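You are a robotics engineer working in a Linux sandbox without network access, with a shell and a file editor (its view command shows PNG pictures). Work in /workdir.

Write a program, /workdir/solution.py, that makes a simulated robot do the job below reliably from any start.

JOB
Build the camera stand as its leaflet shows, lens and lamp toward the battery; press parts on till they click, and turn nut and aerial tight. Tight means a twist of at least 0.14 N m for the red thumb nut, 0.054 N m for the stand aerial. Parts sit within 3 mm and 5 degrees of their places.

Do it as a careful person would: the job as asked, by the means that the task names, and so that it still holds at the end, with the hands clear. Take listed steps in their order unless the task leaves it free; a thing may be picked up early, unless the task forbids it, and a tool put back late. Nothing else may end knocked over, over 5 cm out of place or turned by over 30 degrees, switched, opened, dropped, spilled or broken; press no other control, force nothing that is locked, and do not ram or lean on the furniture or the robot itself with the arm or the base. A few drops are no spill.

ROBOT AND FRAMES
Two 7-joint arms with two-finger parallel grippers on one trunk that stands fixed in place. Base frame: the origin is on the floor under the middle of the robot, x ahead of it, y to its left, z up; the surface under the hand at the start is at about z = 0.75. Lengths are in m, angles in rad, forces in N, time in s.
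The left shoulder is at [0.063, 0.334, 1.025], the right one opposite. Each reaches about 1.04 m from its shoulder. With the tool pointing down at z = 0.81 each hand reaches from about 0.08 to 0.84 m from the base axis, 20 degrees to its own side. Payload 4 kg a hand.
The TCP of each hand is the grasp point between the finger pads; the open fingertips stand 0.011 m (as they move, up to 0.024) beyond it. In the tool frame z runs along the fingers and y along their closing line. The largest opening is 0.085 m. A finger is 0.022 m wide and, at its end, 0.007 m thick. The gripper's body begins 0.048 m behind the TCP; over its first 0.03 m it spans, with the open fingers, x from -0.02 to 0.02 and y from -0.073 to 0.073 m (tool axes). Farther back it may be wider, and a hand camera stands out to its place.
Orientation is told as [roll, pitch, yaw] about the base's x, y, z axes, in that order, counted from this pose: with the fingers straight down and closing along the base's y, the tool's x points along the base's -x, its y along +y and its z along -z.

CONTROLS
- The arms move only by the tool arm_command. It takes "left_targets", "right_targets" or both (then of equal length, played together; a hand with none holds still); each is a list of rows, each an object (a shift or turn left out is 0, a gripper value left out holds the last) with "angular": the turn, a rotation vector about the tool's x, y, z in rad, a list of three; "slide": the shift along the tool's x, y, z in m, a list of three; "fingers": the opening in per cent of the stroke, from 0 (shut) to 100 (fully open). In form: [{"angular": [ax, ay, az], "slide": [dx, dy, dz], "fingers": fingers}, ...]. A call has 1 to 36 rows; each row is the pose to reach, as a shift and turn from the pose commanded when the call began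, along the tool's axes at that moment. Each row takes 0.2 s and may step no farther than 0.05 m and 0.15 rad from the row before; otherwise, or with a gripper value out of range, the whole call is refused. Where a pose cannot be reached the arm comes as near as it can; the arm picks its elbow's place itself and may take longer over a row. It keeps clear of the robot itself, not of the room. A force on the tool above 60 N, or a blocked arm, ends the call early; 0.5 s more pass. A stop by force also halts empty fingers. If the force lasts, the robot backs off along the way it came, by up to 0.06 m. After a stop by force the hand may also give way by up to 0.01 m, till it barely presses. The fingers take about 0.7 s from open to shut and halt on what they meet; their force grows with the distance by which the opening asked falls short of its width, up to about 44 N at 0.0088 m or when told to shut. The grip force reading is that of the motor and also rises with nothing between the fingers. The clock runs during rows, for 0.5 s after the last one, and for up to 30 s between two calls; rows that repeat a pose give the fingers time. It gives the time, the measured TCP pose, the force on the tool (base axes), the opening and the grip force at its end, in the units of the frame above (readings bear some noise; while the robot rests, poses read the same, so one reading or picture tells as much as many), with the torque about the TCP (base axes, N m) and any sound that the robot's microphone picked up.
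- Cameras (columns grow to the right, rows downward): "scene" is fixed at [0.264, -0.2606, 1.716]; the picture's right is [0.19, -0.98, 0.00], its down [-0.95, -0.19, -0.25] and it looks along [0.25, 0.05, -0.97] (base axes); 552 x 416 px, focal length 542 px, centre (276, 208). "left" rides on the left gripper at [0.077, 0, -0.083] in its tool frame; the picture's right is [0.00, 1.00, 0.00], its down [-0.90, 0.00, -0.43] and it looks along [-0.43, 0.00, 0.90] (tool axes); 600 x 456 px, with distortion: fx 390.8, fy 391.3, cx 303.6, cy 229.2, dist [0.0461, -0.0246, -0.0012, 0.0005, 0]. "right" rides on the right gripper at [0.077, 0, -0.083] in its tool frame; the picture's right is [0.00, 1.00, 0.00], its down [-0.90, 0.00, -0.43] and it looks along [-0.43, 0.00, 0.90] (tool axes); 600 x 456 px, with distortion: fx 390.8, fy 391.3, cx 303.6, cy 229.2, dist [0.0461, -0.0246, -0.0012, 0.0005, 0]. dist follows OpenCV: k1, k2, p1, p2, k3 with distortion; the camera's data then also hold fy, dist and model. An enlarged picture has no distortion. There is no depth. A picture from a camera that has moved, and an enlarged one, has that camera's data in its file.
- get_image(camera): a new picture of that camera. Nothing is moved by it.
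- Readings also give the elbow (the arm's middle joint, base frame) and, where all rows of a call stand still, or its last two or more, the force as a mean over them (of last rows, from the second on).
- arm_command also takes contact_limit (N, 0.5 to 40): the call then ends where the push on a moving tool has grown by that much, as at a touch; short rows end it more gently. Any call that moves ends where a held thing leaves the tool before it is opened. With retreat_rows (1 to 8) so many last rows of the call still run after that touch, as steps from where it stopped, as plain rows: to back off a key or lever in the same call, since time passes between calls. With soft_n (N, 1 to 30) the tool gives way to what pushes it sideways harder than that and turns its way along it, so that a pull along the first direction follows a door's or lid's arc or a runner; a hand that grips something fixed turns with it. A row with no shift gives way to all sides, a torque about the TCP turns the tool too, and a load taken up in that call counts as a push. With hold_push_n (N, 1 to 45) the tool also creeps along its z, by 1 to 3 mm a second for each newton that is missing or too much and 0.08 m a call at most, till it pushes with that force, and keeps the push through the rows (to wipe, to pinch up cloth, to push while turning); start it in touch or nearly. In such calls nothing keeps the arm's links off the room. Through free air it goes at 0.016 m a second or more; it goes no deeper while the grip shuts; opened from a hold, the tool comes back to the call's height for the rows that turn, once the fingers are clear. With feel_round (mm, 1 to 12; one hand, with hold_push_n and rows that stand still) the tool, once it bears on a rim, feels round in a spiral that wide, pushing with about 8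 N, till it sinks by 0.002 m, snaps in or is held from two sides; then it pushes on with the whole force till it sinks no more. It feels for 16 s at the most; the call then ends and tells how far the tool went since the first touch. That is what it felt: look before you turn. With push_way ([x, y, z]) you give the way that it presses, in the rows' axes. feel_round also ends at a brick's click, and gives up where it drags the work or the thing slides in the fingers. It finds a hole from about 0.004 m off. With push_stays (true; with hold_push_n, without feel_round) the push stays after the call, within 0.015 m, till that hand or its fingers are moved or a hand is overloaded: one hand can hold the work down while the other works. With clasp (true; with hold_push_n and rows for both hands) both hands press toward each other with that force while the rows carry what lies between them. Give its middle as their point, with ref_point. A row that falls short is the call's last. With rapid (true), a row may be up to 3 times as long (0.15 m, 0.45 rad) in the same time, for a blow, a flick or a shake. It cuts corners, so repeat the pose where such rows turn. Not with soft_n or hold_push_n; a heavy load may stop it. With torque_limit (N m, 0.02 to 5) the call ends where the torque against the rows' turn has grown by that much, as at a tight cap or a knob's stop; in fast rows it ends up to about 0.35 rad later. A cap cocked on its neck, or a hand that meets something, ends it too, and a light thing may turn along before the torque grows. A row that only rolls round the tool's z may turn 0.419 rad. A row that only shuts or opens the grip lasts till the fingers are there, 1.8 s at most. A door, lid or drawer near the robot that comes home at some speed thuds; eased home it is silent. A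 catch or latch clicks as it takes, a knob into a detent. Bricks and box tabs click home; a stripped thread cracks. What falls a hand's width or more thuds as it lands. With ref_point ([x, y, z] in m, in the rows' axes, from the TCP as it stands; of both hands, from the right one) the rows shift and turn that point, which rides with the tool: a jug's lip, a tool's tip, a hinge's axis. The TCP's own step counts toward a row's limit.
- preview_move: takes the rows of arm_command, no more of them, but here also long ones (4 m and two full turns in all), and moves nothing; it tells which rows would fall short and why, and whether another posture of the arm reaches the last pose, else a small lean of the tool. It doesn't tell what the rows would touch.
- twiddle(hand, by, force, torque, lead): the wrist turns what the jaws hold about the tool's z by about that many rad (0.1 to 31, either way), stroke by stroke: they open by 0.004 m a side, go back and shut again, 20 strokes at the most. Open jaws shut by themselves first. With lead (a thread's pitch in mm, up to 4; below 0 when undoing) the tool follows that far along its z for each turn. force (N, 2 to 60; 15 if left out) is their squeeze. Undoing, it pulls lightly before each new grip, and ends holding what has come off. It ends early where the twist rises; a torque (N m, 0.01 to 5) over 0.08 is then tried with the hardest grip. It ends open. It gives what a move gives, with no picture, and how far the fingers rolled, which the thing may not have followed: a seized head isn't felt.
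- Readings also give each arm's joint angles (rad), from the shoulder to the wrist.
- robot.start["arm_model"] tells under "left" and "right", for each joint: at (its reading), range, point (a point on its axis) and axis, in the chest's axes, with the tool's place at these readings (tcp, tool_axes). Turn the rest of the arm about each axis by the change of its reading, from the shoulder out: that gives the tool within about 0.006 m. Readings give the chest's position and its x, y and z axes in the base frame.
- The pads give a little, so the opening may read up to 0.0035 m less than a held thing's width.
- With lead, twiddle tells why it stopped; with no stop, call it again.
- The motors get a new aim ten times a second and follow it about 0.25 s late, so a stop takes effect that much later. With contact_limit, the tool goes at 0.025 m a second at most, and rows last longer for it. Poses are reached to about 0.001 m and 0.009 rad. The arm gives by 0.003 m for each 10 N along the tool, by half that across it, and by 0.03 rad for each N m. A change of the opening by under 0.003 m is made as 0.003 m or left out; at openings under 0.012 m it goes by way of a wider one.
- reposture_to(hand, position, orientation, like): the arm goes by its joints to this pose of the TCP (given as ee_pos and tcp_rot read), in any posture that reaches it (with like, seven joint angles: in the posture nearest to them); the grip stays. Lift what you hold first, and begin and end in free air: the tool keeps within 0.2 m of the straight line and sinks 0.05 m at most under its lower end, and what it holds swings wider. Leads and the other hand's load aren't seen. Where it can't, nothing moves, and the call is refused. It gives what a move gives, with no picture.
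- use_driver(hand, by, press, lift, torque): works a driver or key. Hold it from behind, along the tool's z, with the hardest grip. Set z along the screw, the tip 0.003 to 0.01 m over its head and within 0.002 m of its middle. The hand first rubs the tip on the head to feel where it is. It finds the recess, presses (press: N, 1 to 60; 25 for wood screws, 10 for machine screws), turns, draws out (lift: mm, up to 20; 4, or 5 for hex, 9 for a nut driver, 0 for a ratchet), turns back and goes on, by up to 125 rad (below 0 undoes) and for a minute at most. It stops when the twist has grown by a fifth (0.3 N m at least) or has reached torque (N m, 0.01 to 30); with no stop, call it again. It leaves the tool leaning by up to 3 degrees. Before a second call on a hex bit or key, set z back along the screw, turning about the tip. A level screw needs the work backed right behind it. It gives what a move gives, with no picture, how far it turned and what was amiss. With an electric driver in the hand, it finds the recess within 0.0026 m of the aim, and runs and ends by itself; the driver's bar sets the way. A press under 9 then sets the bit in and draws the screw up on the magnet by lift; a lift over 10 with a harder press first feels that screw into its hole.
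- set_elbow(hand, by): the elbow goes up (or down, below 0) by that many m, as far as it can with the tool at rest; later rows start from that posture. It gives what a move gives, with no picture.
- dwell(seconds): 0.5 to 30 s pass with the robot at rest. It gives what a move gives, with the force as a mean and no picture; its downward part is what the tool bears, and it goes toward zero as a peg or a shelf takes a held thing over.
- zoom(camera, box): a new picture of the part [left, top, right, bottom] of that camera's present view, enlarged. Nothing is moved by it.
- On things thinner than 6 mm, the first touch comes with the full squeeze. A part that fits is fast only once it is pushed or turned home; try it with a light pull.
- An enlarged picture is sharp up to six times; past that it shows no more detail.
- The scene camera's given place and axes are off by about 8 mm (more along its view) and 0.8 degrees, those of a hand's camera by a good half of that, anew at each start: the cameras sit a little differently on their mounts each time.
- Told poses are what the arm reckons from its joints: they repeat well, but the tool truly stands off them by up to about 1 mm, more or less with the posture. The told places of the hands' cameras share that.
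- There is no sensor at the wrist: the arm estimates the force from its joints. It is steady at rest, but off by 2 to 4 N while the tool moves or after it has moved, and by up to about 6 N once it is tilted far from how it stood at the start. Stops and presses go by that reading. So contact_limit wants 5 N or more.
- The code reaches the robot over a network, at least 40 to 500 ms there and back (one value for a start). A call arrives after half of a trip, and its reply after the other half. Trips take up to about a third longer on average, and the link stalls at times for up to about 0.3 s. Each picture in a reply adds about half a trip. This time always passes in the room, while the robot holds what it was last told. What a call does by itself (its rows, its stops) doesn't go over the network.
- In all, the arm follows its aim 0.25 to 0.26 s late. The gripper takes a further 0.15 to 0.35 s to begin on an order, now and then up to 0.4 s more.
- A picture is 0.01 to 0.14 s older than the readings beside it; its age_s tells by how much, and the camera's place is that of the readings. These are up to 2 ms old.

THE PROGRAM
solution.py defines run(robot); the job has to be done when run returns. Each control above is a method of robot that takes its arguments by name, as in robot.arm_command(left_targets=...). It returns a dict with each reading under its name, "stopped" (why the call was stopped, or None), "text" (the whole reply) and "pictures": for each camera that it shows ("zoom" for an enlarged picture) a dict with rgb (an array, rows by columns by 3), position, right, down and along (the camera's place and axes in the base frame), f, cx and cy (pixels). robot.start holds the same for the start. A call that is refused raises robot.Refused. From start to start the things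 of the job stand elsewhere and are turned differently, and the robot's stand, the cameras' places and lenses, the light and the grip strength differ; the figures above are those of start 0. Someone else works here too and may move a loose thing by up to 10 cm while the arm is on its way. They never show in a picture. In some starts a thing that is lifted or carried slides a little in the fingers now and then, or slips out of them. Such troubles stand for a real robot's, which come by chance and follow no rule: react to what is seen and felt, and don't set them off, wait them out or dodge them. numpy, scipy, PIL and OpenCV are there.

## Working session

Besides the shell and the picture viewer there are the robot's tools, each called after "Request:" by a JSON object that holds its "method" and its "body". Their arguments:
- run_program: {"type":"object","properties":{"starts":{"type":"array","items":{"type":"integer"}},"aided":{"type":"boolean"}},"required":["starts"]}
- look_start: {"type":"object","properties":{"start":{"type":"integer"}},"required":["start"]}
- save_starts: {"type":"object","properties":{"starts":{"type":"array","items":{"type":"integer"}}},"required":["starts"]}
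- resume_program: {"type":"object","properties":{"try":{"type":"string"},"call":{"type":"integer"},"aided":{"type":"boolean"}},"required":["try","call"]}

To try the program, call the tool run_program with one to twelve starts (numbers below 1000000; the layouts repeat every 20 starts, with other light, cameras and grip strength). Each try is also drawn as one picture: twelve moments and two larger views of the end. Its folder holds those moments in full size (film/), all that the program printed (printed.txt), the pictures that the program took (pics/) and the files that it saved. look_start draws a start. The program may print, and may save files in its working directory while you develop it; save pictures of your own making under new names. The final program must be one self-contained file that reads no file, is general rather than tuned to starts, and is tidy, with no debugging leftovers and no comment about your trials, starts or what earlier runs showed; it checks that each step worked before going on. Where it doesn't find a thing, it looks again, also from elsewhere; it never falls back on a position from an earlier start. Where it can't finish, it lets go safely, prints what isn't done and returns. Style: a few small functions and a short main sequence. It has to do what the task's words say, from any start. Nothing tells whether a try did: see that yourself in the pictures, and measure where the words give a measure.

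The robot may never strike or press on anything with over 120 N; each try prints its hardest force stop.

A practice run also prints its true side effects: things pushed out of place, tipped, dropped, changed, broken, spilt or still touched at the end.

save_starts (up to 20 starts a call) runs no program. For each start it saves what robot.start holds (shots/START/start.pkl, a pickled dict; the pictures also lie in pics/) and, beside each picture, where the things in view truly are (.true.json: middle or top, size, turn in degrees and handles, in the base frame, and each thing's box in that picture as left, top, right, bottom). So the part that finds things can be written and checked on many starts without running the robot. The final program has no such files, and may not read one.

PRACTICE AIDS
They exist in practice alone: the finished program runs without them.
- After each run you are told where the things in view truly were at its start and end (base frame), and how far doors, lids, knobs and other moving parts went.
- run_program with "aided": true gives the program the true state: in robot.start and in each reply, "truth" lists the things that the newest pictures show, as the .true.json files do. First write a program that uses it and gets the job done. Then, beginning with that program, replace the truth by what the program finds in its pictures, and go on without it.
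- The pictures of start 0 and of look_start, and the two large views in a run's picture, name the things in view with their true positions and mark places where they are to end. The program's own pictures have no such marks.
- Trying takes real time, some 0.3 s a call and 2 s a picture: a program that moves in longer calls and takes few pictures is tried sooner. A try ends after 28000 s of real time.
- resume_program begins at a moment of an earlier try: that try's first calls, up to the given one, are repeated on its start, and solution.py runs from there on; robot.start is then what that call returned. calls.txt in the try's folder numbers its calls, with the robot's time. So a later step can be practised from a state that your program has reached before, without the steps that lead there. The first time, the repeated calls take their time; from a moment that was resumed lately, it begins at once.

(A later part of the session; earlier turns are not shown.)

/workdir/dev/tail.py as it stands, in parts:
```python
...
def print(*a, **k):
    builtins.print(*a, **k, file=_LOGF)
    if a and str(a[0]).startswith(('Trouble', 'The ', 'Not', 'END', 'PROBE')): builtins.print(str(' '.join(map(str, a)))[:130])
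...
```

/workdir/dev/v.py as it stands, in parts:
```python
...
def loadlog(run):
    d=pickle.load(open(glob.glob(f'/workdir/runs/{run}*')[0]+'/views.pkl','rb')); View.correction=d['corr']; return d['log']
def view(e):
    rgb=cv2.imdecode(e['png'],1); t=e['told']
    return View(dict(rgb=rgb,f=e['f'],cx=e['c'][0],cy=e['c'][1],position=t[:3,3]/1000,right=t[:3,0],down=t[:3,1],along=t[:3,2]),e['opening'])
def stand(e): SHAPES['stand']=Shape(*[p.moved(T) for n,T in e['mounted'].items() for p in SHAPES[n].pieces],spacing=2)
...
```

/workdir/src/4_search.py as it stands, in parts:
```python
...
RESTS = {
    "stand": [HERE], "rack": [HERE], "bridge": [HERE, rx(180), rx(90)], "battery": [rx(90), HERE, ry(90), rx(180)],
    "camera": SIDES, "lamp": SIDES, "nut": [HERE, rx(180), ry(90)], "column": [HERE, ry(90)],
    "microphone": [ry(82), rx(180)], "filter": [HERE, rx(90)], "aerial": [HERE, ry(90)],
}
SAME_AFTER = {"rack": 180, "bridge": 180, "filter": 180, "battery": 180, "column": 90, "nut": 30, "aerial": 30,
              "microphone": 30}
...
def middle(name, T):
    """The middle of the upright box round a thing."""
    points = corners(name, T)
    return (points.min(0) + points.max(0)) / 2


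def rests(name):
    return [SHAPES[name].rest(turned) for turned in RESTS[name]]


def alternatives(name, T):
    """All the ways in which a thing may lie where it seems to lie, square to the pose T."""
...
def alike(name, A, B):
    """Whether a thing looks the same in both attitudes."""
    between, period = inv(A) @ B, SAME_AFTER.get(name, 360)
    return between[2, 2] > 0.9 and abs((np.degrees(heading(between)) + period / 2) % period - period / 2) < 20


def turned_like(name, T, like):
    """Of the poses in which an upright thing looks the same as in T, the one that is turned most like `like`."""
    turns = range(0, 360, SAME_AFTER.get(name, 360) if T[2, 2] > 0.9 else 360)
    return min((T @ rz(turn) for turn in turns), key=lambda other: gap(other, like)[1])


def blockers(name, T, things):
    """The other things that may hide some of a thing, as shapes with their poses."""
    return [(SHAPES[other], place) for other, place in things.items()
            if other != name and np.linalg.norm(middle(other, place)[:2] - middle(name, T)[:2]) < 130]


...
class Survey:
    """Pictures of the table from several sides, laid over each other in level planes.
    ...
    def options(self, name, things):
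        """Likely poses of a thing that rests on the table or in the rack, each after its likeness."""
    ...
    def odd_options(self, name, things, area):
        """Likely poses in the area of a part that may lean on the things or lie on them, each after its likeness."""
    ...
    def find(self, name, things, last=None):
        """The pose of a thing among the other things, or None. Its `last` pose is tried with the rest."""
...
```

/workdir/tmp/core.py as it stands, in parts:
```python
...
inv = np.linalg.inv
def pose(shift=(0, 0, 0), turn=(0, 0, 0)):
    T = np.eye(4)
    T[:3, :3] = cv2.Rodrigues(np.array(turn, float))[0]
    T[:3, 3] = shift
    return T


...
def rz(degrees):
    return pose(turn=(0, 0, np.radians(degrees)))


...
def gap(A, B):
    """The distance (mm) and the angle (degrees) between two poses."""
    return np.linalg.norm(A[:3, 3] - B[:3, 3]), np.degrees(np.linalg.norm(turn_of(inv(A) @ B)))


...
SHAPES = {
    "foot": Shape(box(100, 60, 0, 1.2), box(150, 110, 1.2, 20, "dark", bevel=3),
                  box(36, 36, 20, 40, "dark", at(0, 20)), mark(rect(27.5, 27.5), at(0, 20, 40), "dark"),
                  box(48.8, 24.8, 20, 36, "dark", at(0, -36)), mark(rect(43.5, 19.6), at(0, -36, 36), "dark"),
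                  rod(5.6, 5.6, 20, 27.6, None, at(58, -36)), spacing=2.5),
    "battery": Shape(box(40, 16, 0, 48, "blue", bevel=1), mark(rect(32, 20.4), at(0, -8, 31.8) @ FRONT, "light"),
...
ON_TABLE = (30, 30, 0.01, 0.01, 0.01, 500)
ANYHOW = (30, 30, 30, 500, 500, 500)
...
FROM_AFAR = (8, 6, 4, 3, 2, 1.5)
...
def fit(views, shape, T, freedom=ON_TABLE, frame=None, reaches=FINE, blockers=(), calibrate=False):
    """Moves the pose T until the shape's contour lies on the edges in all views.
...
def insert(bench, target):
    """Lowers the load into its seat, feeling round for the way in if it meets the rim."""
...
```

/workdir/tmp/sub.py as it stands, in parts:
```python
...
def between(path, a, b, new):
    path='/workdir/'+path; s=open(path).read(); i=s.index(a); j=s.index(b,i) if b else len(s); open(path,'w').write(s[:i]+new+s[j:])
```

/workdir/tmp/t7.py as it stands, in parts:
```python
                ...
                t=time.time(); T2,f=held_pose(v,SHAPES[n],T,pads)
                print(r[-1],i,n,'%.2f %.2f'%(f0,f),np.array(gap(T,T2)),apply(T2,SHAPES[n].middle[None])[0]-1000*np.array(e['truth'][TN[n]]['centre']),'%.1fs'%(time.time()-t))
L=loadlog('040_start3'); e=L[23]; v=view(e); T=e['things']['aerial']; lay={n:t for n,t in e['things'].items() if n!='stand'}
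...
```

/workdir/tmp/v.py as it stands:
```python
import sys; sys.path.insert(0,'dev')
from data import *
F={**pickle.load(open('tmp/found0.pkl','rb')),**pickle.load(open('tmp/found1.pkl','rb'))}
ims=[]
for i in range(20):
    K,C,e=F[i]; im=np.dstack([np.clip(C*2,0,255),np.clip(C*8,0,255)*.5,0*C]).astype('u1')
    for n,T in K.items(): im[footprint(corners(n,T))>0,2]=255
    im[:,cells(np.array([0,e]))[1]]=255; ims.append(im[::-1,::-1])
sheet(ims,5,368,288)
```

```bash
cd /workdir && cat src/8_job.py; cat dev/tail.py; cat tmp/odd.py; cat tmp/sub.py; cat mk.sh
```

```text
# ---------------------------------------------------------------- handling the parts

def holds(arm, grip):
    return max(grip.width - 6, 2) < arm.opening < grip.width + 3


def unscrew(arm, name, grip):
    """Turns a gripped part back until it is off its thread."""
    (lead, torque, _), height, rolled = THREADS[name], arm.tool[2, 3], 0
    for _ in range(8):
        rolled += arm.twiddle(-12, lead, torque * (2 if rolled < 2 else 1))[0]
        if holds(arm, grip):
            return
        arm.rise(height + lead * rolled / 2 / np.pi - arm.tool[2, 3])
    raise Trouble(f"the {name} does not come off")


def take(bench, name, grip):
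    """Closes the fingers on a part, notes how it sits between them, and lifts it off the stand if it is on there."""
    arm = bench.arm
    arm.open(grip.opening)
    bench.travel(bench.place(name) @ grip.pose @ BACK_OFF)
    tool = bench.sight(name) @ grip.pose
    arm.move(tool @ BACK_OFF)
    if arm.feel(tool, stride=15, limit=8) and gap(arm.tool, tool)[0] > 2:
        arm.move(arm.tool @ BACK_OFF)
        raise Trouble(f"something is in the way at the {name}")
    arm.trim(tool)
    arm.open(0)
    if not holds(arm, grip):
        arm.open(grip.opening)
        arm.move(arm.tool @ BACK_OFF)
        raise Trouble(f"the fingers missed the {name}")
    x, _, z = (inv(tool) @ arm.tool)[:3, 3]
    if name in bench.mounted and name in THREADS:
        unscrew(arm, name, grip)
    bench.load, bench.grip, bench.misses = name, grip._replace(pose=grip.pose @ at(x, 0, z)), 0
    if bench.things.pop(name, None) is None:
        bench.mount(name, None)
        arm.feel(at(z=SEATS[name].entry + 5) @ arm.tool, stride=5, limit=10)


def release(bench):
    bench.arm.open(bench.grip.opening)
    bench.load = None
    bench.arm.move(bench.arm.tool @ BACK_OFF)


def let_go(bench):
    """Lowers the load onto a free place until it touches, whichever way it hangs in the fingers."""
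    arm = bench.arm
    spot = bench.ground().spots(arm.tool[:3, 3])[0]
    bench.travel(pose(spot[:3, 3] + [0, 0, 130], turn_of(arm.tool)))
    arm.feel(at(z=-125) @ arm.tool, stride=5, limit=6)
    release(bench)


def check_grip(bench):
    """Looks whether the load has slid in the fingers and allows for that. False if that calls for a new plan."""
    arm, name, T = bench.arm, bench.load, bench.place(bench.load)
    if not holds(arm, bench.grip):
        raise Trouble(f"the {name} has left the fingers")
    view = arm.close_up(corners(name, T), 15)
    seen, found = held_pose(view, SHAPES[name], T, arm.tool @ at(z=12))
    near = max(gap(seen, T)) < 8
    if found < (SEEN if near else 0.7):
        let_go(bench)
        raise Trouble(f"the {name} was not in the fingers as it should be")
    if view.apart(corners(name, T), corners(name, seen)) > 1.2:
        bench.grip = bench.grip._replace(pose=inv(seen) @ arm.tool)
    return near


def put_down(bench, target):
    """Sets the load on the table."""
    arm, name = bench.arm, bench.load
    bench.travel(at(z=35) @ target @ bench.grip.pose)
    if not check_grip(bench):
        return
    arm.move(at(z=14) @ target @ bench.grip.pose)
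    arm.feel(at(z=-5) @ target @ bench.grip.pose, limit=6)
    if bench.place(name)[2, 3] - target[2, 3] > 7 or not holds(arm, bench.grip):
        arm.rise(20)
        raise Trouble(f"the {name} did not come down on the table")
    bench.things[name] = target
    release(bench)


def insert(bench, target):
    """Lowers the load into its seat, feeling round for the way in if it meets the rim."""
    arm, name, seat = bench.arm, bench.load, SEATS[bench.load]
    turned = inv(bench.seat(name)) @ target
    bench.travel(at(z=seat.entry + 25) @ target @ bench.grip.pose)
    mouth = apply(target, np.c_[rect(40, 40), [0, seat.entry] * 2])
    if not any([bench.glance("foot"), seat.parent != "foot" and bench.glance(seat.parent, mouth)]):
        raise Trouble(f"the {seat.parent} is not where it was")
    if not check_grip(bench):
        return
    target = bench.seat(name) @ turned
    arm.move(at(z=seat.entry + 5) @ target @ bench.grip.pose)
    arm.trim(at(z=seat.entry + 5) @ target @ bench.grip.pose)
    arm.clicked = False
    arm.feel(at(z=-4) @ target @ bench.grip.pose)
    if bench.place(name)[2, 3] - target[2, 3] > seat.touch + 2 and holds(arm, bench.grip):
        arm.push(10, lean=0, feel_round=3)
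    if not (arm.clicked or (bench.place(name)[2, 3] - target[2, 3] < seat.touch + 2.5 and holds(arm, bench.grip))):
        arm.rise(seat.entry + 20)
        bench.misses += 1
        bench.grip = bench.grip._replace(mounts=bench.misses < 2)
        raise Trouble(f"the {name} did not go into its seat")
    bench.mount(name, bench.mounted[seat.parent] @ seat.pose)
    bench.seated = name


def push_till_click(arm, most):
    """Pushes harder and harder until it clicks, and eases off again."""
    forces = [force for force in (10, 16, 22, 28, 34, 40, 45) if force <= most and not arm.clicked]
    for force in forces:
        arm.push(force)
        if arm.clicked or force == forces[-1]:
            return arm.push(2)


def from_above(bench, place, turns, opening):
    """Takes the hand over a place, in the easiest of the turns; gives the pose that has the fingertips there."""
    tools = np.array([place @ at(z=fingertip(opening)) @ rz(turn) @ DOWN for turn in turns])
    tool = tools[(bench.ground().hand_price(at(z=3) @ tools, opening) + reach_price(bench.reach, tools)).argmin()]
    bench.travel(at(z=40) @ tool)
    return tool


def press(bench, name):
    """Presses on a part's top with the shut fingers."""
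    arm = bench.arm
    tool = from_above(bench, bench.place(name) @ at(z=SHAPES[name].corners[:, 2].max()), SEATS[name].holds, 0)
    tool = inv(bench.place(name)) @ tool
    tool = bench.sight(name) @ tool
    arm.open(0)
    arm.move(at(z=12) @ tool)
    arm.feel(at(z=-11) @ tool, stride=3, limit=6)
    on_top = -8 < arm.tool[2, 3] - tool[2, 3] < 5
    if on_top:
        push_till_click(arm, 45)
    arm.rise(60)
    if not on_top:
        raise Trouble(f"the {name} does not sit right")


def screw(bench, name):
    """Turns a part about its axis until the twist has risen and a further try gets it no farther."""
    arm, (lead, torque, least), rolled = bench.arm, THREADS[name], 0
    centred = at(*bench.things["stand"][:2] @ bench.mounted[name][:, 3] - arm.tool[:2, 3]) @ upright(arm.tool)
    if gap(arm.tool, centred)[0] > 1.8 or gap(arm.tool, centred)[1] > 2:
        arm.open(bench.grip.width + 10)
        arm.move(centred)
    for _ in range(8):
        turn, stopped = arm.twiddle(20, lead, torque)
        rolled += turn
        if stopped and turn < 0.3:
            return rolled > least
        if not stopped and rolled > least + 20:
            break
    return False


def fasten(bench, name):
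    """Makes a seated part fast and lets it go. If that fails, the part will be lifted off and seated anew."""
    arm, fast, bench.seated = bench.arm, True, None
    if name in THREADS:
        fast = screw(bench, name)
    if bench.load:
        push_till_click(arm, CLICKS.get(name, 0))
        release(bench)
    if name in CLICKS:
        if not arm.clicked:
            press(bench, name)
        fast, arm.clicked = arm.clicked, False
    else:
        bench.look_from(bench.outlook(name, bench.place(name), []))
        bench.sight(name)
    if fast:
        bench.done += 1
    elif name == "camera":
        print("The camera does not click on this shoe, so the bridge has to be turned round.")
        bench.mount("bridge", bench.mounted["bridge"] @ rz(180))
        bench.done = ORDER.index("bridge")
    else:
        raise Trouble(f"the {name} is not fast")


def straighten(bench):
    """If the bridge stands askew within its play, pinches the microphone at its true place to line the head up."""
    arm = bench.arm
    for _ in range(2):
        bench.look_from(bench.outlook("bridge", bench.place("bridge"), []))
        ends = [(inv(bench.things["stand"]) @ T)[1, 3] for T in (bench.sight("camera"), bench.sight("lamp"))]
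        if np.ptp(ends) < 3:
            return
        arm.open(45)
        tool = from_above(bench, bench.things["stand"] @ BUILT["microphone"] @ at(z=46), (0, 180), 45)
        arm.move(tool)
        arm.trim(tool)
        arm.open(0)
        arm.open(45)
        arm.rise(60)


# ---------------------------------------------------------------- the job

def starts(bench, name, ground):
    """The priced grips with which a part's next move can begin. Those that have failed before cost more."""
    if name == bench.load:
        return [(bench.grip, 0)]
    if name not in bench.layout():
        raise Trouble(f"the {name} is not to be seen")
    if name not in bench.inspected and name not in bench.mounted:
        bench.inspect(name)
    return [(grip, price + 2 * bench.failed_grips[name, grip.pose.tobytes()] ** 2)
            for grip, price in takings(ground, bench.reach, name, bench.place(name), name in bench.mounted)]


def plan(bench, name, *without):
    ground = bench.ground(name, *without)
    grips_now = starts(bench, name, ground)
    seats = [bench.seat(name) @ rz(turn) for turn in SEATS[name].turns]
    return move_on(ground, bench.reach, name, bench.place(name), grips_now, seats)


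def carry(bench, name, move):
    try:
        if not bench.load:
            take(bench, name, move.grip)
        (insert if move.final else put_down)(bench, move.target)
    except Trouble:
        bench.failed_grips[name, move.grip.pose.tobytes()] += 1
        raise


def set_aside(bench, name):
    """Moves a part to a free place, well away from where the stand will grow."""
    grips_now = starts(bench, name, bench.ground(name))
    ground = bench.ground(name, built=[part for part in ORDER if part != name])
    move = move_aside(ground, bench.reach, name, bench.place(name), grips_now)
    if move:
        return carry(bench, name, move)
    if bench.load:
        let_go(bench)
    raise Trouble(f"there is no good way to set the {name} aside")


def hemmed_in(bench):
    """The loose parts that would be hard to get at once the stand has grown."""
    def price(name, built):
        grips_then = takings(bench.ground(name, *built, built=built), bench.reach, name, bench.things[name])
        return min([price for _, price in grips_then], default=np.inf)

    return [name for number, name in enumerate(ORDER)
            if name in bench.things and price(name, ORDER[:number]) > price(name, ()) + 4]


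def culprit(bench, name):
    """The loose part that keeps another from being mounted."""
    ends = np.array([bench.seat(name)[:3, 3], middle(name, bench.place(name))])
    others = [other for other in bench.things if other in ORDER and other != name]
    others.sort(key=lambda other: np.linalg.norm(ends - middle(other, bench.things[other]), axis=1).min())
    for other in others[:3]:
        if plan(bench, name, other):
            return other
    raise Trouble(f"there is no way to mount the {name}")


def take_stock(bench):
    """Looks over the table anew and clears the room round the stand."""
    bench.arm.call("dwell", seconds=1)
    if bench.load in bench.mounted:
        release(bench)
    if bench.load and not holds(bench.arm, bench.grip):
        bench.load = None
    bench.survey()
    for name in hemmed_in(bench):
        if not bench.load and bench.cleared[name] < 3:
            bench.cleared[name] += 1
            set_aside(bench, name)


def step(bench):
    """Does the one thing that is due next."""
    name = ORDER[bench.done]
    too_early = [part for part in ORDER[bench.done + 1:] if part in bench.mounted]
    if name == bench.seated or (name in CLICKS and name in bench.mounted and bench.arm.clicked):
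        fasten(bench, name)
    elif bench.doubtful:
        take_stock(bench)
    elif bench.load not in (None, name):
        set_aside(bench, bench.load)
    elif too_early:
        set_aside(bench, too_early[-1])
    elif move := plan(bench, name):
        carry(bench, name, move)
    else:
        set_aside(bench, bench.load or culprit(bench, name))


def get_ready(robot, bench):
    """Parks the left hand and brings the right arm into a posture that leaves its wrist room to turn."""
    Arm(robot, "left").move(at(380, 420, 1100) @ DOWN)
    bench.arm.rise(OVERVIEW[2, 3] - bench.arm.tool[2, 3])
    if bench.arm.reading("joint angles")[6] > 0:
        bench.arm.reposture(OVERVIEW, bench.reach.posture(OVERVIEW))


def withdraw(bench):
    """Lets go of whatever is still held and takes the hand clear."""
    if bench.load:
        let_go(bench)
    bench.look_from(OVERVIEW)


def attempt(action, *arguments):
    """Whether the action went through without trouble."""
    try:
        action(*arguments)
        return True
    except Trouble as trouble:
        print(f"Trouble: {trouble}.")
        return False


def run(robot):
    bench, steps, troubles = Bench(robot), 0, 0
    attempt(get_ready, robot, bench)
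    while bench.done < len(ORDER) and steps < 150 and troubles < 20:
        steps += 1
        if not attempt(step, bench):
            bench.doubtful, troubles = True, troubles + 1
    left = ORDER[bench.done:]
    if not left:
        attempt(straighten, bench)
    attempt(withdraw, bench)
    print(f"Not done: {', '.join(left)}." if left else "The camera stand is built.")


# ================= dev logging
import pickle, time, traceback, inspect as _inspect
np.set_printoptions(precision=1, suppress=True, linewidth=220)
RESUME = globals().get('RESUME')
LOG, STAT, B = [], dict(elbow=999.0, calls=0), [None]
TN = {'foot':'stand foot','stand':'stand foot','battery':'stand battery','aerial':'stand aerial','column':'stand column','bridge':'stand bridge','nut':'red thumb nut','camera':'stand camera','lamp':'stand lamp','filter':'lamp filter','microphone':'plug-in microphone'}
TRUTH, MARKS = {}, []
import builtins, io
_LOGF = io.StringIO()
def print(*a, **k):
    builtins.print(*a, **k, file=_LOGF)
    if a and str(a[0]).startswith(('Trouble', 'The ', 'Not', 'END', 'PROBE')): builtins.print(str(' '.join(map(str, a)))[:130])
def _who():
    return '/'.join(f.function for f in _inspect.stack(0)[2:7][::-1] if (f.function[0] not in '_<' or f.function == '<lambda>') and f.function not in ('glance', 'match', 'rows', 'follow', 'carry', 'step', 'attempt', 'run', 'call'))
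def _name(shape): return next(n for n, s in SHAPES.items() if s is shape)
def _save():
    pickle.dump(dict(log=LOG, corr=View.correction, marks=MARKS, start=STAT.get('start')), open('views.pkl', 'wb'))
def _keep(v, tag, items):
    if not hasattr(v, 'jpg'): v.jpg = cv2.imencode('.jpg', v.rgb, [cv2.IMWRITE_JPEG_QUALITY, 96, cv2.IMWRITE_JPEG_SAMPLING_FACTOR, cv2.IMWRITE_JPEG_SAMPLING_FACTOR_444])[1]
    LOG.append(dict(tag=tag, png=v.jpg, f=v.f, c=v.centre, told=v.told, items=items, opening=B[0].arm.opening, mounted=dict(B[0].mounted), things=dict(B[0].things), load=B[0].load, truth=dict(TRUTH)))
    return len(LOG) - 1
_fit = fit
def fit(views, shape, T, *a, **k):
    T2, s = _fit(views, shape, T, *a, **k)
    who = _who()
    if 'held_pose' in who or 'best_fit' in who:
        STAT.setdefault('grips', []).append((s, T2, T)); return T2, s
    return _log_fit(views, shape, T, T2, s, who, k)
_held = held_pose
def held_pose(view, shape, T, pads):
    T2, s = _held(view, shape, T, pads)
    return _log_fit([view], shape, T, T2, s, _who(), {})
def _log_fit(views, shape, T, T2, s, who, k):
    if 'find' not in who and 'inspect' not in who and not (k.get('calibrate') and len(views) == len(STATIONS)) and 'lambda' not in who:
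        n = _name(shape); D = inv(T) @ T2; e = ''
        if TN.get(n) in TRUTH: e = 'true-err %s' % (apply(T2, (SHAPES['foot'] if n == 'stand' else shape).middle[None])[0] - 1000 * np.array(TRUTH[TN[n]]['centre']))
        print('   see#%d' % _keep(views[0], who, [(n, T2)]), who, n, D[:3, 3], np.degrees(turn_of(D)), round(float(s), 2), e, 'apart %.1f' % views[0].apart(corners(n, T), corners(n, T2)) if 'check_grip' in who else '')
    if 'inspect' in who: STAT.setdefault('alts', []).append((s, T2, views))
    return T2, s
_insp = Bench.inspect
def _inspect_(self, name):
    STAT['alts'] = []; T0 = self.things[name]
    try: _insp(self, name)
    finally:
        for k in (1, 2, 3):
            A = sorted([x for x in STAT['alts'] if len(x[2]) == k], key=lambda x: -x[0])
            if A: print('   inspect#%d' % _keep(A[0][2][-1], 'inspect', [(name, A[0][1])]), name, k, [round(float(x[0]), 2) for x in A[:4]], np.array(gap(A[0][1], T0)), 'up', A[0][1][2, :3])
Bench.inspect = _inspect_
_call = Arm.call
def _call_(self, control, **k):
    r = _call(self, control, **k); STAT['calls'] += 1
    for t in self.reply.get('truth', []): TRUTH[t['name']] = t
    if self.side == 'right':
        b = B[0]; d = 1000 * self.reading('elbow')[1] - b.reach.wall
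        if b.calibrated: STAT['elbow'] = min(STAT['elbow'], d)
        if d < 110 and b.calibrated: print('   !elbow', round(d), self.tool[:3, 3], self.reading('joint angles'))
        special = control != 'arm_command' or 'hold_push_n' in k
        if special or r or self.reply.get('heard'):
            e = ''
            if b.load and 'stand' in b.things: e = (inv(b.seat(b.load)) @ b.place(b.load))[:3, 3] if SEATS[b.load].parent in b.mounted else ''
            if len(e) and np.abs(e).max() > 60: e = 'z %.1f' % (corners(b.load, b.place(b.load))[:, 2].min() - TABLE)
            print('   t%d' % self.reply['t'], _who(), {x: y for x, y in k.items() if x in ('hold_push_n', 'feel_round', 'torque')} or '', e if len(e) else self.tool[:3, 3], 'F', self.reading('ft_force'), 'w', round(self.opening, 1), self.reply.get('fingers rolled', ''), (r or '').replace('stopped in row','row').replace('the force on the tool changed by as much as was asked; the','touch')[:70].replace(' (right hand)',''), self.reply.get('heard') or '')
    return r
Arm.call = _call_
for _m in ('picture', 'close_up'):
    def _wrap(f):
        def g(self, *a, **k):
            rob = self.robot
            class R:
                def __getattr__(s, n):
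                    def h(**kk):
                        r = getattr(rob, n)(**kk)
                        for t in r.get('truth', []): TRUTH[t['name']] = t
                        if r.get('heard'): print('   heard', r['heard'])
                        return r
                    return h
            self.robot = R()
            try: return f(self, *a, **k)
            finally: self.robot = rob
        return g
    setattr(Arm, _m, _wrap(getattr(Arm, _m)))
_binit = Bench.__init__
def _binit_(self, robot): B[0] = self; _binit(self, robot)
Bench.__init__ = _binit_
_sinit = Survey.__init__
def _sinit_(self, views, *a): STAT['views'] = views; _sinit(self, views, *a)
Survey.__init__ = _sinit_
_survey = Bench.survey
def _survey_(self):
    old = dict(self.things); STAT['views'] = []
    try: _survey(self)
    finally:
        ids = [_keep(v, 'survey', list(self.things.items())) for v in STAT['views']]
        if LOG: LOG[-1]['clutter'] = self.clutter
    print('  survey t%d' % self.arm.reply['t'], '#', ids[:1], 'wall', self.reach.wall, 'missing', [n for n in RESTS if n not in self.things and n not in self.mounted and n != self.load],
          'moved', {n: np.array(gap(T, old[n])) for n, T in self.things.items() if n in old and np.linalg.norm(middle(n, T) - middle(n, old[n])) > 4},
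          'off', {n: round(e) for n, T in self.things.items() if TN.get(n) in TRUTH and n != 'stand' and (e := np.linalg.norm(middle(n, T) - 1000 * np.array(TRUTH[TN[n]]['centre']))) > 3})
Bench.survey = _survey_
_travel = Bench.travel
def _travel_(self, T):
    try: _travel(self, T)
    finally:
        q, a = self.reach.posture(T), self.arm.reading('joint angles'); g = gap(self.arm.tool, T)
        if g[0] > 2 or g[1] > 1 or abs(q[6] - a[6]) > 0.7: print('   !travel', _who(), T[:3, 3], np.array(g), 'q', a * 10, 'model', q * 10)
Bench.travel = _travel_
_carry = carry
def carry(bench, name, move):
    sl = lambda t: round(np.degrees(np.arctan2(t[2, 0], -t[2, 2])))
    print('==', name, 't%d' % bench.arm.reply['t'], 'MOUNT' if move.final else 'move', 'price %.1f' % move.price, 'grip %.0f/%d *%d' % (move.grip.width, move.grip.opening, move.grip.price), 'slant', sl(bench.place(name) @ move.grip.pose), sl(move.target @ move.grip.pose), bench.place(name)[:3, 3], '->', move.target[:3, 3])
    _carry(bench, name, move)
_check = check_grip
def check_grip(bench):
    G = bench.grip.pose; STAT['grips'] = []; r = _check(bench)
    if G is not bench.grip.pose: D = inv(bench.grip.pose) @ G; print('   SLID', inv(bench.grip.pose)[:3, 3] - inv(G)[:3, 3], np.degrees(turn_of(D)), 'found', round(float(STAT['grips'][0][0]), 2), round(float(max(g[0] for g in STAT['grips'])), 2), r)
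    return r
_step = step
import zlib, os
def step(bench):
    d = {k: v for k, v in vars(bench).items() if k not in ('arm', 'reach', 'grip')}
    d['grip'] = tuple(bench.grip) if bench.grip else None
    MARKS.append((bench.arm.reply['t'], zlib.compress(pickle.dumps((d, bench.reach.wall, View.correction, bench.arm.clicked)))))
    print('-- mark', len(MARKS) - 1, 't%.1f' % bench.arm.reply['t'], 'real', round(time.time() - STAT['t0']))
    _step(bench)
_ready = get_ready
def get_ready(robot, bench):
    if RESUME is None: return _ready(robot, bench)
    d, bench.reach.wall, View.correction, bench.arm.clicked = pickle.loads(zlib.decompress(RESUME['mark']))
    vars(bench).update(d); bench.grip = Grip(*d['grip']) if d['grip'] else None; bench.mount('foot', HERE)
_run = run
def run(robot):
    t0 = STAT['t0'] = time.time()
    if RESUME is not None:
        robot.start = {**RESUME['start'], **{k: v for k, v in robot.start.items() if k != 'pictures'}}
    STAT['start'] = {k: v for k, v in robot.start.items() if k != 'truth'}
    try: _run(robot)
    except Exception: traceback.print_exc(file=__import__('sys').stdout); traceback.print_exc(file=_LOGF)
    finally: _save()
    print('END t', B[0].arm.reply['t'], 'elbow', round(STAT['elbow']), 'calls', STAT['calls'], 'pics', len(LOG), 'real', round(time.time() - t0))
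    for n, T in B[0].mounted.items(): print('  ', n, (inv(BUILT[n]) @ T)[:3, 3], round(np.degrees(heading(T)), 1), end='')
    print()
    if 'stand foot' in TRUTH:
        F = TRUTH['stand foot']; S = at(*1000 * np.array(F['centre'])) @ rz(F['yaw']) @ at(z=-20)
        for n in ORDER:
            t = TRUTH.get(TN[n])
            if t: print('TRUE', n, apply(inv(S @ BUILT[n]), 1000 * np.array([t['centre']]))[0] - SHAPES[n].middle, (t['yaw'] - F['yaw'] + 180) % 360 - 180, t['tilt'])
    open('log.txt', 'w').write(_LOGF.getvalue())
import sys; sys.path.insert(0,'/workdir/dev')
from v import *
import time
np.set_printoptions(precision=2,suppress=True,linewidth=200)
TN = {'foot':'stand foot','stand':'stand foot','battery':'stand battery','aerial':'stand aerial','column':'stand column','bridge':'stand bridge','nut':'red thumb nut','camera':'stand camera','lamp':'stand lamp','filter':'lamp filter','microphone':'plug-in microphone'}
CASES={'043_start0':['bridge','camera','lamp','microphone','aerial','filter','battery'],'043_start2':['column','camera','lamp','microphone','bridge','aerial','filter'],
 '043_start9':['column','camera','nut','filter','microphone','bridge','lamp'],'043_start12':['nut','aerial','camera','bridge','lamp','battery','column'],'042_start15':['column'],'042_start13':['camera']}
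def case(run):
    L=loadlog(run); w=[e for e in L if e['tag']=='wide'] or L[155:165] if run!='042_start13' else L[63:73]
    e=w[-1]; stand(e); things={n:T for n,T in e['things'].items() if n not in CASES[run]}
    S=Survey([view(x) for x in w]); S.area=cv2.dilate(np.uint8([x for x in L if 'clutter' in x][0]['clutter']>0),disc(15))==0
    return L,S,things,e['truth']
def err(name,T,truth):
    t=truth[TN[name]]; return np.linalg.norm(apply(T,SHAPES[name].middle[None])[0]-1000*np.array(t['centre'])), np.degrees(np.arccos(T[2,2]))-t['tilt']
if __name__=='__main__':
  for run in sys.argv[1:]:
    L,S,things,truth=case(run); out={}; old=pickle.load(open(f'/workdir/tmp/odd_{run}.pkl','rb'))
    for name in CASES[run]:
        if os.environ.get('ONLY') and name not in os.environ['ONLY']:
            things[name]=max(old[name][1],key=lambda r:r[0])[3]; out[name]=old[name]; continue
        t0=time.time(); opts=S.odd_options(name,things,S.area); t1=time.time(); res=[]
        for lk,T in opts:
            T2,f=fit(S.views,SHAPES[name],T,ANYHOW,reaches=FROM_AFAR,blockers=blockers(name,T,things))
            res.append((f*np.sqrt(lk),f,lk,T2,T))
        out[name]=(dict(things),res); order=sorted(range(len(res)),key=lambda i:-res[i][0]); good=[i for i in order if err(name,res[i][3],truth)[0]<4 and abs(err(name,res[i][3],truth)[1])<6]
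        b=res[order[0]] if res else None
        print(run,name,'t %.0f+%.0f'%(t1-t0,time.time()-t1),'best',b and (np.array(b[:3]),np.array(err(name,b[3],truth))),'| good',len(good),good and (order.index(good[0]),good[0],np.array(res[good[0]][:3])),flush=True)
        if good: things[name]=res[good[0]][3]
    pickle.dump(out,open(f'/workdir/tmp/odd_{run}.pkl','wb'))
def sub(path, old, new):
    path='/workdir/'+path; s=open(path).read(); assert s.count(old)==1,(path,old,s.count(old)); open(path,'w').write(s.replace(old,new))
def between(path, a, b, new):
    path='/workdir/'+path; s=open(path).read(); i=s.index(a); j=s.index(b,i) if b else len(s); open(path,'w').write(s[:i]+new+s[j:])
#!/bin/bash
# usage: mk.sh [dev/tail.py ...]
cd /workdir; cat src/[1-8]*.py "$@" > solution.py
```

```bash
cd /workdir && cat dev/v.py | head -50; cat dev/resume.py; cat dev/l.sh; cat tmp/e2.py; ls runs | tail -32 | tr '\n' ' '; cat tmp/plan.py | head -40
```

```text
import sys; sys.path.insert(0,'/workdir/dev')
from show import *
import glob
def loadlog(run):
    d=pickle.load(open(glob.glob(f'/workdir/runs/{run}*')[0]+'/views.pkl','rb')); View.correction=d['corr']; return d['log']
def view(e):
    rgb=cv2.imdecode(e['png'],1); t=e['told']
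    return View(dict(rgb=rgb,f=e['f'],cx=e['c'][0],cy=e['c'][1],position=t[:3,3]/1000,right=t[:3,0],down=t[:3,1],along=t[:3,2]),e['opening'])
def stand(e): SHAPES['stand']=Shape(*[p.moved(T) for n,T in e['mounted'].items() for p in SHAPES[n].pieces],spacing=2)
if __name__=='__main__':
    L=loadlog(sys.argv[1]); idx=list(eval(sys.argv[2])); cols=int(sys.argv[3]) if len(sys.argv)>3 else 3; w=int(sys.argv[4]) if len(sys.argv)>4 else 500
    ims=[]
    for i in idx:
        e=L[i]; stand(e); ims.append(overlay(cv2.imdecode(e['png'],1),e['f'],e['c'],e['told']@View.correction,e['items']))
    sheet(ims,cols,w,int(w*.76),labels=[f"{i} {L[i]['tag'].split('/')[-1]} {L[i]['items'][0][0] if L[i]['items'] else ''}" for i in idx])
# usage: resume.py RUN MARK  -> builds solution.py that goes on from that mark; prints the call number
import sys,glob,pickle,base64,zlib,os
run=glob.glob(f'/workdir/runs/{sys.argv[1]}*')[0]; d=pickle.load(open(run+'/views.pkl','rb')); t,mark=d['marks'][int(sys.argv[2])]
start=dict(d['start']); import numpy as np
start['pictures']={k:{**v,'rgb':np.zeros_like(v['rgb'])} for k,v in start['pictures'].items()}
blob=base64.b64encode(zlib.compress(pickle.dumps(dict(start=start,mark=mark))))
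open('/workdir/tmp/resume_head.py','w').write(f"\nimport pickle,zlib,base64\nRESUME=pickle.loads(zlib.decompress(base64.b64decode({blob!r})))\n")
os.system('cd /workdir; ./mk.sh tmp/resume_head.py dev/tail.py '+' '.join(sys.argv[3:]))
calls=[l.split() for l in open(run+'/calls.txt') if l.split() and l.split()[0].isdigit()]
print(os.path.basename(run),'t',t,[' '.join(c) for c in calls if abs(float(c[1])-t)<0.35])
#!/bin/bash
# usage: l.sh RUN [width] : compact log
sed -e 's/commanded pose now.*line,.\{0,3\}//' -e 's/check_grip\/check_grip/cg/' -e 's/true-err/e/' -e 's/fasten\///' -e 's/push_till_click\///' -e "s/{'hold_push_n': \([0-9]*\)}/\1N/" -e 's/  */ /g' -e 's/\[ /[/g' -e 's/ \]/]/g' /workdir/runs/$1*/log.txt | cut -c1-${2:-170}

# experiment: swivel of the elbow, and parts let fall near other things
def experiment(bench):
    arm = bench.arm; rng = np.random.default_rng(int(1e4 * abs(arm.reading('joint angles')).sum()))
    bench.survey(); rows = []
    def note(tag): rows.append((tag, arm.tool, arm.reading('joint angles'), 1000 * arm.reading('elbow')))
    for x, y, z in ((450, -200, 1000),):
        bench.travel(at(x, y, z) @ DOWN); note('start')
        q7 = arm.reading('joint angles')[6]
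        for sweep in (range(0, 200, 20), range(200, -160, -20), range(-160, 1, 20)):
            for yaw in sweep:
                T = at(x, y, z) @ rz(yaw + 40) @ DOWN
                if bench.reach.room([T])[0] < 0.05 or abs(bench.reach.posture(T)[6] - arm.reading('joint angles')[6]) > 2: continue
                arm.move(T); note('yaw %d' % (yaw + 40))
                if 1000 * arm.reading('elbow')[1] - bench.reach.wall < 130:
                    arm.call('set_elbow', hand='right', by=0.05); note('set'); print(arm.reply['text'][:200]); arm.move(T, T, T, T); note('rest')
    for tag, T, q, e in rows: print('SW', tag, q * 10, e)
    names = list(rng.permutation(ORDER)); foot = bench.place('foot'); places = []
    spots = [foot @ at(*p) for p in ((-55, 25), (52, 25), (-55, -40), (0, 58), (60, -45), (0, -62))]
    spots = [spots[i] for i in rng.permutation(6)[:5]] + [bench.things['rack'] @ at(-60, -18), bench.things['rack'] @ at(15, -22)]
    dropped = []
    for name in names:
        if not spots: break
        try:
            grips_now = starts(bench, name, bench.ground(name))
            grip = min(grips_now, key=lambda g: g[1])[0]; spot = spots.pop(0)
            take(bench, name, grip)
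            T = pose([*(spot[:2, 3] + rng.uniform(-8, 8, 2)), 0], turn_of(arm.tool))
            low = apply(T, bench.load_points())[:, 2].min()
            top = bench.ground().levels[-1][cells(T[:3, 3])]
            bench.travel(at(z=TABLE + max(top, 45) + rng.uniform(15, 40) - low) @ T)
            arm.open(85); bench.load = None; dropped.append(name); arm.rise(60)
            bench.clutter = np.maximum(bench.clutter, 50 * footprint(apply(spot, np.c_[ring(70), np.zeros(24)])).astype(np.float32))
        except Exception as e: print('Trouble', name, repr(e)); bench.load = None
    arm.call('dwell', seconds=3)
    ids = []
    for station in STATIONS:
        bench.look_from(at(*bench.random.uniform(-12, 12, 2)) @ station); ids.append(_keep(arm.picture(), 'wide', []))
    for name in dropped:
        t = TRUTH[TN[name]]; c = 1000 * np.array(t['centre']); print('PROBE', name, c, t['tilt'], t['foot_top_z'])
        if c[2] < 740: continue
        T = at(*(c - SHAPES[name].middle)); views = []
        for _ in range(3):
            try:
                bench.look_from(at(z=20) @ bench.outlook(name, T, views))
                r = np.linalg.norm(np.ptp(SHAPES[name].corners, axis=0)) / 2
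                views.append(arm.close_up(c + r * np.r_[np.eye(3), -np.eye(3)], 15)); _keep(views[-1], 'close ' + name, [])
            except Trouble as e: print('Trouble', e)
def step(bench):
    bench.done = 0
    try: experiment(bench)
    finally: bench.done = 99
def straighten(bench): pass
028_start18 028_start19 029_start0 030_start0 031_start0 032_start0 033_start0 034_start0 035_start0 036_start0 037_start0 037_start1 038_start0 039_start0 040_start1 040_start3 041_start11 041_start14 041_start5 041_start6 041_start7 041_start8 042_start0 042_start10 042_start11 042_start13 042_start15 042_start4 043_start0 043_start12 043_start2 043_start9 import sys; sys.path.insert(0,'dev')
from data import *
import time
np.set_printoptions(precision=1,suppress=True,linewidth=200)
F={**pickle.load(open('tmp/found0.pkl','rb')),**pickle.load(open('tmp/found1.pkl','rb'))}
CAL=pickle.load(open('tmp/cal.pkl','rb'))
sl=lambda t: round(np.degrees(np.arctan2(t[2,0],-t[2,2])))
for i in eval(sys.argv[1]):
    K,C,edge=F[i]; P={n:turned_like(n,T,TOWARD_ROBOT) for n,T in CAL[i][1].items()}; r=Reach(load(i)['start']); r.wall=edge; line=f'{i:2d}'; t0=time.time(); P0=dict(P)
    for n,s in SEATS.items():
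        line+=f' |{n[:3]}'
        for k in range(5):
            g=Ground(C,edge,[(o,T) for o,T in P.items() if o!=n]); seat=P[s.parent]@s.pose
            st=takings(g,r,n,P[n]); m=move_on(g,r,n,P[n],st,[seat@rz(t) for t in s.turns])
            if not m:
                line+=f' FAIL{len(st)}'; st=takings(Ground(C,edge,[(o,T) for o,T in P0.items() if o!=n]),r,n,P[n]); line+=f' early {min([p for _,p in st],default=99):.0f}'; break
            line+=f' {m.price:.0f}'+('' if m.final and sl(m.target@m.grip.pose)==0 else f'({sl(P[n]@m.grip.pose)},{sl(m.target@m.grip.pose)})')+(f'*{m.grip.price:.0f}w{m.grip.width:.0f}' if m.grip.price else '')
            P[n]=m.target
            if m.final: break
        P[n]=seat
    print(line,f'  {time.time()-t0:.0f}s',flush=True)
```

```bash
cd /workdir/tmp && cat > ed.py <<'EOF'
from sub import *
between('src/4_search.py','def alternatives(name, T):','def alike(','''def alternatives(name, T):
    """All the ways in which a thing may lie where it seems to lie, square to the pose T."""
    spot, found = max((T @ inv(rest) for rest in rests(name)), key=lambda spot: spot[2, 2]), [T]
    for rest, yaw in itertools.product(rests(name), (0, 90, 180, 270)):
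        if not any(alike(name, spot @ rz(yaw) @ rest, other) for other in found):
            found.append(spot @ rz(yaw) @ rest)
    return found


''')
between('src/4_search.py','def turned_like(','def blockers(','''def turned_like(name, T, like):
    """Of the poses in which a thing looks the same as in T, the one most like `like`; or, lying, the most level."""
    period = SAME_AFTER.get(name, 360)
    if T[2, 2] > 0.9:
        return min((T @ rz(turn) for turn in range(0, 360, period)), key=lambda other: gap(other, like)[1])
    return T @ pose(turn=(0, 0, np.arctan2(-T[2, 1], -T[2, 0]))) if period == 30 and T[2, 2] > -0.9 else T


''')
between('src/4_search.py','    def find(self','    def right_edge','''    def find(self, name, things, last=None, area=None, mistaken=()):
        """The pose of a thing among the other things, or None. Given an area, it may have fallen anywhere there.

        Its `last` pose is tried with the rest; the `mistaken` poses count for less.
        """
        plain = self.options(name, things) + ([] if last is None else [(0.35, last)])
        odd = [] if area is None else self.odd_options(name, things, area)
        best, best_merit = None, 0.22
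        for number, (likeness, T) in enumerate(plain + odd):
            T, found = fit(self.views, SHAPES[name], T, ON_TABLE if number < len(plain) else ANYHOW,
                           reaches=FROM_AFAR, blockers=blockers(name, T, things))
            merit = found * np.sqrt(likeness) * 0.7 ** sum(max(gap(T, other)) < 15 for other in mistaken)
            best, best_merit = (T, merit) if merit > best_merit else (best, best_merit)
        return best

''')
EOF
python3 ed.py && cd .. && ./mk.sh && head -20 dev/show.py && cat > tmp/reg.py <<'EOF'
import sys; sys.path.insert(0,'/workdir/dev')
from v import *
import time
np.set_printoptions(precision=1,suppress=True,linewidth=200)
TN = {'foot':'stand foot','stand':'stand foot','battery':'stand battery','aerial':'stand aerial','column':'stand column','bridge':'stand bridge','nut':'red thumb nut','camera':'stand camera','lamp':'stand lamp','filter':'lamp filter','microphone':'plug-in microphone'}
for run in sys.argv[1:]:
    L=loadlog(run); w=[e for e in L if e['tag']=='survey'][:10]; e=w[-1]; stand(e); t0=time.time()
    S=Survey([view(x) for x in w]); things={}; line=''
    for n in RESTS:
        T=S.find(n,things)
        if T is None: line+=f' {n}:NONE'; continue
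        things[n]=T; O=e['things'].get(n)
        if O is None: line+=f' {n}:new'; continue
        d=np.linalg.norm(middle(n,T)-middle(n,O)); a=alike(n,T,O)
        if d>1.5 or not a: line+=f' {n}:{d:.1f},{a}'
    print(run,'%.0fs'%(time.time()-t0),line,flush=True)
EOF
(python3 tmp/reg.py 041_start5 041_start6 041_start7 041_start8 041_start11 041_start14 042_start0 042_start10 & python3 tmp/reg.py 042_start13 042_start15 042_start4 043_start12 043_start2 043_start9 040_start1 040_start3; wait)
```

```text
import sys,pickle; sys.path.insert(0,'/workdir/tmp')
import os; os.system('cd /workdir; cat src/[1-8]*.py > tmp/core.$$; mv tmp/core.$$ tmp/core.py')
from core import *
from PIL import Image
def overlay(rgb,f,c,cam,items,col=(0,255,0)):
    im=np.clip((rgb/255.)**0.7*255*1.1,0,255).astype('u1').copy()
    for n,T in items:
        p,_=SHAPES[n].contour((inv(T)@cam)[:3,3]); s=apply(inv(cam)@T,p); px=c+f*s[:,:2]/s[:,2:]
        for u,v in px:
            if 0<=u<im.shape[1]-1 and 0<=v<im.shape[0]-1: im[int(round(v)),int(round(u))]=col
    return im
def sheet(ims,cols,w,h,out='/workdir/tmp/a.png',labels=None):
    rows=(len(ims)+cols-1)//cols; W=Image.new('RGB',(cols*w,rows*h))
    for k,i in enumerate(ims):
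        s=min(w/i.shape[1],h/i.shape[0]); i=cv2.resize(i,None,fx=s,fy=s,interpolation=cv2.INTER_AREA) if s!=1 else i.copy()
        cv2.putText(i,str(labels[k] if labels else k),(3,14),0,.5,(255,255,0)); W.paste(Image.fromarray(i),((k%cols)*w,(k//cols)*h))
    W.save(out)
if __name__=='__main__':
    L=pickle.load(open(sys.argv[1]+'/views.pkl','rb')); C=pose([2.9862,0.3529,2.5936],np.array([-3.7804,-0.9696,-2.6369])/1000)
    idx=eval(sys.argv[2]) if len(sys.argv)>2 else range(len(L)); idx=list(idx)
042_start13 8s  rack:6.0,True
041_start5 8s  rack:2.9,True
041_start6 8s 
042_start15 8s 
041_start7 8s 
042_start4 8s  rack:5.9,True
043_start12 8s  bridge:8.5,True
041_start8 9s 
043_start2 9s 
041_start11 8s 
043_start9 8s  rack:20.8,True
041_start14 9s 
040_start1 8s 
042_start0 9s 
040_start3 8s  microphone:1.6,True aerial:NONE
042_start10 8s  rack:5.9,True
```

```bash
cd /workdir && cat > tmp/reg2.py <<'EOF'
import sys; sys.path.insert(0,'/workdir/dev')
from v import *
np.set_printoptions(precision=2,suppress=True,linewidth=200)
for arg in sys.argv[1:]:
    run,n=arg.split(':')
    L=loadlog(run); w=[e for e in L if e['tag']=='survey'][:10]; e=w[-1]; stand(e)
    S=Survey([view(x) for x in w]); things={k:T for k,T in e['things'].items() if list(RESTS).index(k)<list(RESTS).index(n)}
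    O=e['things'][n]; tr=[(k,1000*np.array(t['centre'])) for k,t in e['truth'].items() if n in k]
    print(run,n,'old',middle(n,O),fit(S.views,SHAPES[n],O,reaches=FROM_AFAR,blockers=blockers(n,O,things))[1],tr)
    for lk,T in S.options(n,things)[:6]:
        T2,f=fit(S.views,SHAPES[n],T,reaches=FROM_AFAR,blockers=blockers(n,T,things)); print('   %.2f %.2f'%(lk,f),middle(n,T),middle(n,T2))
EOF
python3 tmp/reg2.py 043_start9:rack 042_start4:rack 043_start12:bridge 040_start3:aerial; grep -n "def template" -A14 src_old4/4_search.py; grep -n "def likeness" -A36 src_old4/4_search.py
```

```text
043_start9 rack old [ 540.22 -124.83  760.  ] 0.68483394 []
   0.43 0.72 [ 562.5 -122.5  760. ] [ 561.07 -124.85  760.  ]
   0.38 0.63 [ 522.5 -122.5  760. ] [ 519.64 -124.82  760.  ]
   0.30 0.27 [477.5 110.  760. ] [476.32 104.21 760.  ]
   0.27 0.57 [ 597.5 -127.5  760. ] [ 594.81 -124.87  760.  ]
042_start4 rack old [561.66 -73.61 760.  ] 0.8952602610885895 []
   0.48 0.90 [552.5 -77.5 760. ] [555.79 -73.62 760.  ]
   0.40 0.63 [522.5 -75.  760. ] [520.97 -73.67 760.  ]
   0.30 0.60 [595. -75. 760.] [593.98 -73.56 760.  ]
043_start12 bridge old [ 472.24 -563.68  759.35] 0.4085848875191579 [('stand bridge', array([ 479., -560.,  759.]))]
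   0.53 0.60 [ 487.5  -560.    759.35] [ 480.56 -561.96  759.36]
   0.38 0.33 [ 450.   -567.5   759.35] [ 448.54 -568.56  759.35]
   0.45 0.32 [ 477.5  -557.5   759.35] [ 481.05 -558.1   759.35]
040_start3 aerial old [559.09 -24.33 791.35] 0.4995432506434899 [('stand aerial', array([555., -25., 791.]))]
   0.39 0.11 [552.5  -27.5  791.35] [557.59 -27.68 791.35]
   0.28 0.06 [ 232.5  -105.    787.35] [ 233.35 -106.01  787.35]
   0.27 0.17 [647.5  100.   787.35] [648.5  100.98 787.35]
   0.27 0.07 [232.5  -50.   787.35] [233.86 -53.35 787.35]
   0.26 0.15 [ 621.15 -202.82  756.3 ] [ 616.59 -207.98  756.3 ]
   0.26 0.20 [ 626.18 -192.34  756.3 ] [ 621.93 -193.43  756.3 ]
88:def template(shape, T, count=110):
89-    """Points on the upper side of a shape and points round it, each with the shape's colour nearest to it."""
90-    span = np.abs(apply(T, shape.corners)[:, :2]).max() + 8
91-    places = np.stack(np.meshgrid(*[np.arange(-span, span)] * 2), -1)
92-    heights, colours = [grid.reshape(places.shape[:2]) for grid in shape.from_above(T, places.reshape(-1, 2))]
93-    depth = ndimage.distance_transform_edt(heights > 0)
94-    inner = (depth > min(2.5, 0.6 * depth.max())) & np.isin(colours, list(COLOURS))
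95-    outer = np.abs(ndimage.distance_transform_edt(heights <= 0) - 5) < 1
96-    nearest = tuple(ndimage.distance_transform_edt(~inner, return_distances=False, return_indices=True))
97-    points, colours = np.dstack([places, heights[nearest] - 1.5]), colours[nearest]
98-    picks = [tuple(np.random.default_rng(0).permutation(np.argwhere(part))[:count].T) for part in (inner, outer)]
99-    return [(points[pick], colours[pick]) for pick in picks]
100-
101-
102-class Survey:
141:    def likeness(self, groups, places, yaws):
142-        """How well (0 to 1) the pictures suit a template at each of the places, turned by its yaw."""
143-        cos, sin = np.cos(yaws), np.sin(yaws)
144-        inner, outer = [[(colour, z, cells(places + np.c_[cos * x - sin * y, sin * x + cos * y]))
145-                         for (x, y, z), colour in zip(points, colours)] for points, colours in groups]
146-        lacking = [1 - self.share(colour, z)[cell] for colour, z, cell in inner]
147-        going_on = [(self.share(colour, z)[cell] + 1 - self.share("wood", z)[cell]) / 2 for colour, z, cell in outer]
148-        return (1 - np.sqrt(np.mean(np.square(lacking), axis=0))) * (1 - np.sqrt(np.mean(np.square(going_on), axis=0)))
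149-
150-    def candidates(self, name, rest, free, count):
151-        """The likeliest poses of a thing that rests so, somewhere on the free cells, each after its likeness."""
152-        groups = template(SHAPES[name], rest)
153-        (points, colours), found = groups[0], []
154-        central = np.linalg.norm(points[:, :2], axis=1).argsort()[:5]
155-        plausible = np.mean([self.share(colours[i], points[i, 2]) for i in central], axis=0) > 0.2
156-        period = SAME_AFTER.get(name, 360) if abs(rest[2, 2]) > 0.9 else 360
157-        turns, spots = np.radians(np.arange(0, period, 10)), PLACES[free & plausible]
158-        places, yaws = np.repeat(spots, len(turns), axis=0), np.tile(turns, len(spots))
159-        best = np.argsort(-self.likeness([(p[:10], c[:10]) for p, c in groups], places, yaws))[:4000]
160-        places, yaws = np.repeat(places[best], 3, axis=0), (yaws[best, None] + np.radians([-3.3, 0, 3.3])).ravel()
161-        scores = self.likeness(groups, places, yaws)
162-        while len(found) < count and scores.max(initial=0) > 0.15:
163-            best = scores.argmax()
164-            found.append((scores[best], pose((*places[best], TABLE), (0, 0, yaws[best])) @ rest))
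165-            alike = np.abs((np.degrees(yaws - yaws[best]) + period / 2) % period - period / 2) < max(period / 5, 16)
166-            scores[alike & (np.linalg.norm(places - places[best], axis=1) < 30)] = 0
167-        return found
168-
169-    def options(self, name, things):
170-        """Likely poses of a thing among the other things, each after its likeness."""
171-        taken = {other: footprint(corners(other, T)) > 0 for other, T in things.items()}
172-        free = WORKPLACE & ~ndimage.binary_dilation(self.beyond, iterations=2) & ~np.any([*taken.values()], axis=0)
173-        ways = [(rest, free) for rest in rests(name)]
174-        if name in IN_RACK and "rack" in things:
175-            ways.insert(0, (at(z=IN_RACK[name]) @ ways[0][0], taken["rack"]))
176-        found = [(likeness * (0.75 if rank else 1), T) for rank, (rest, area) in enumerate(ways)
177-                 for likeness, T in self.candidates(name, rest, area, 3 if rank else 12)]
```

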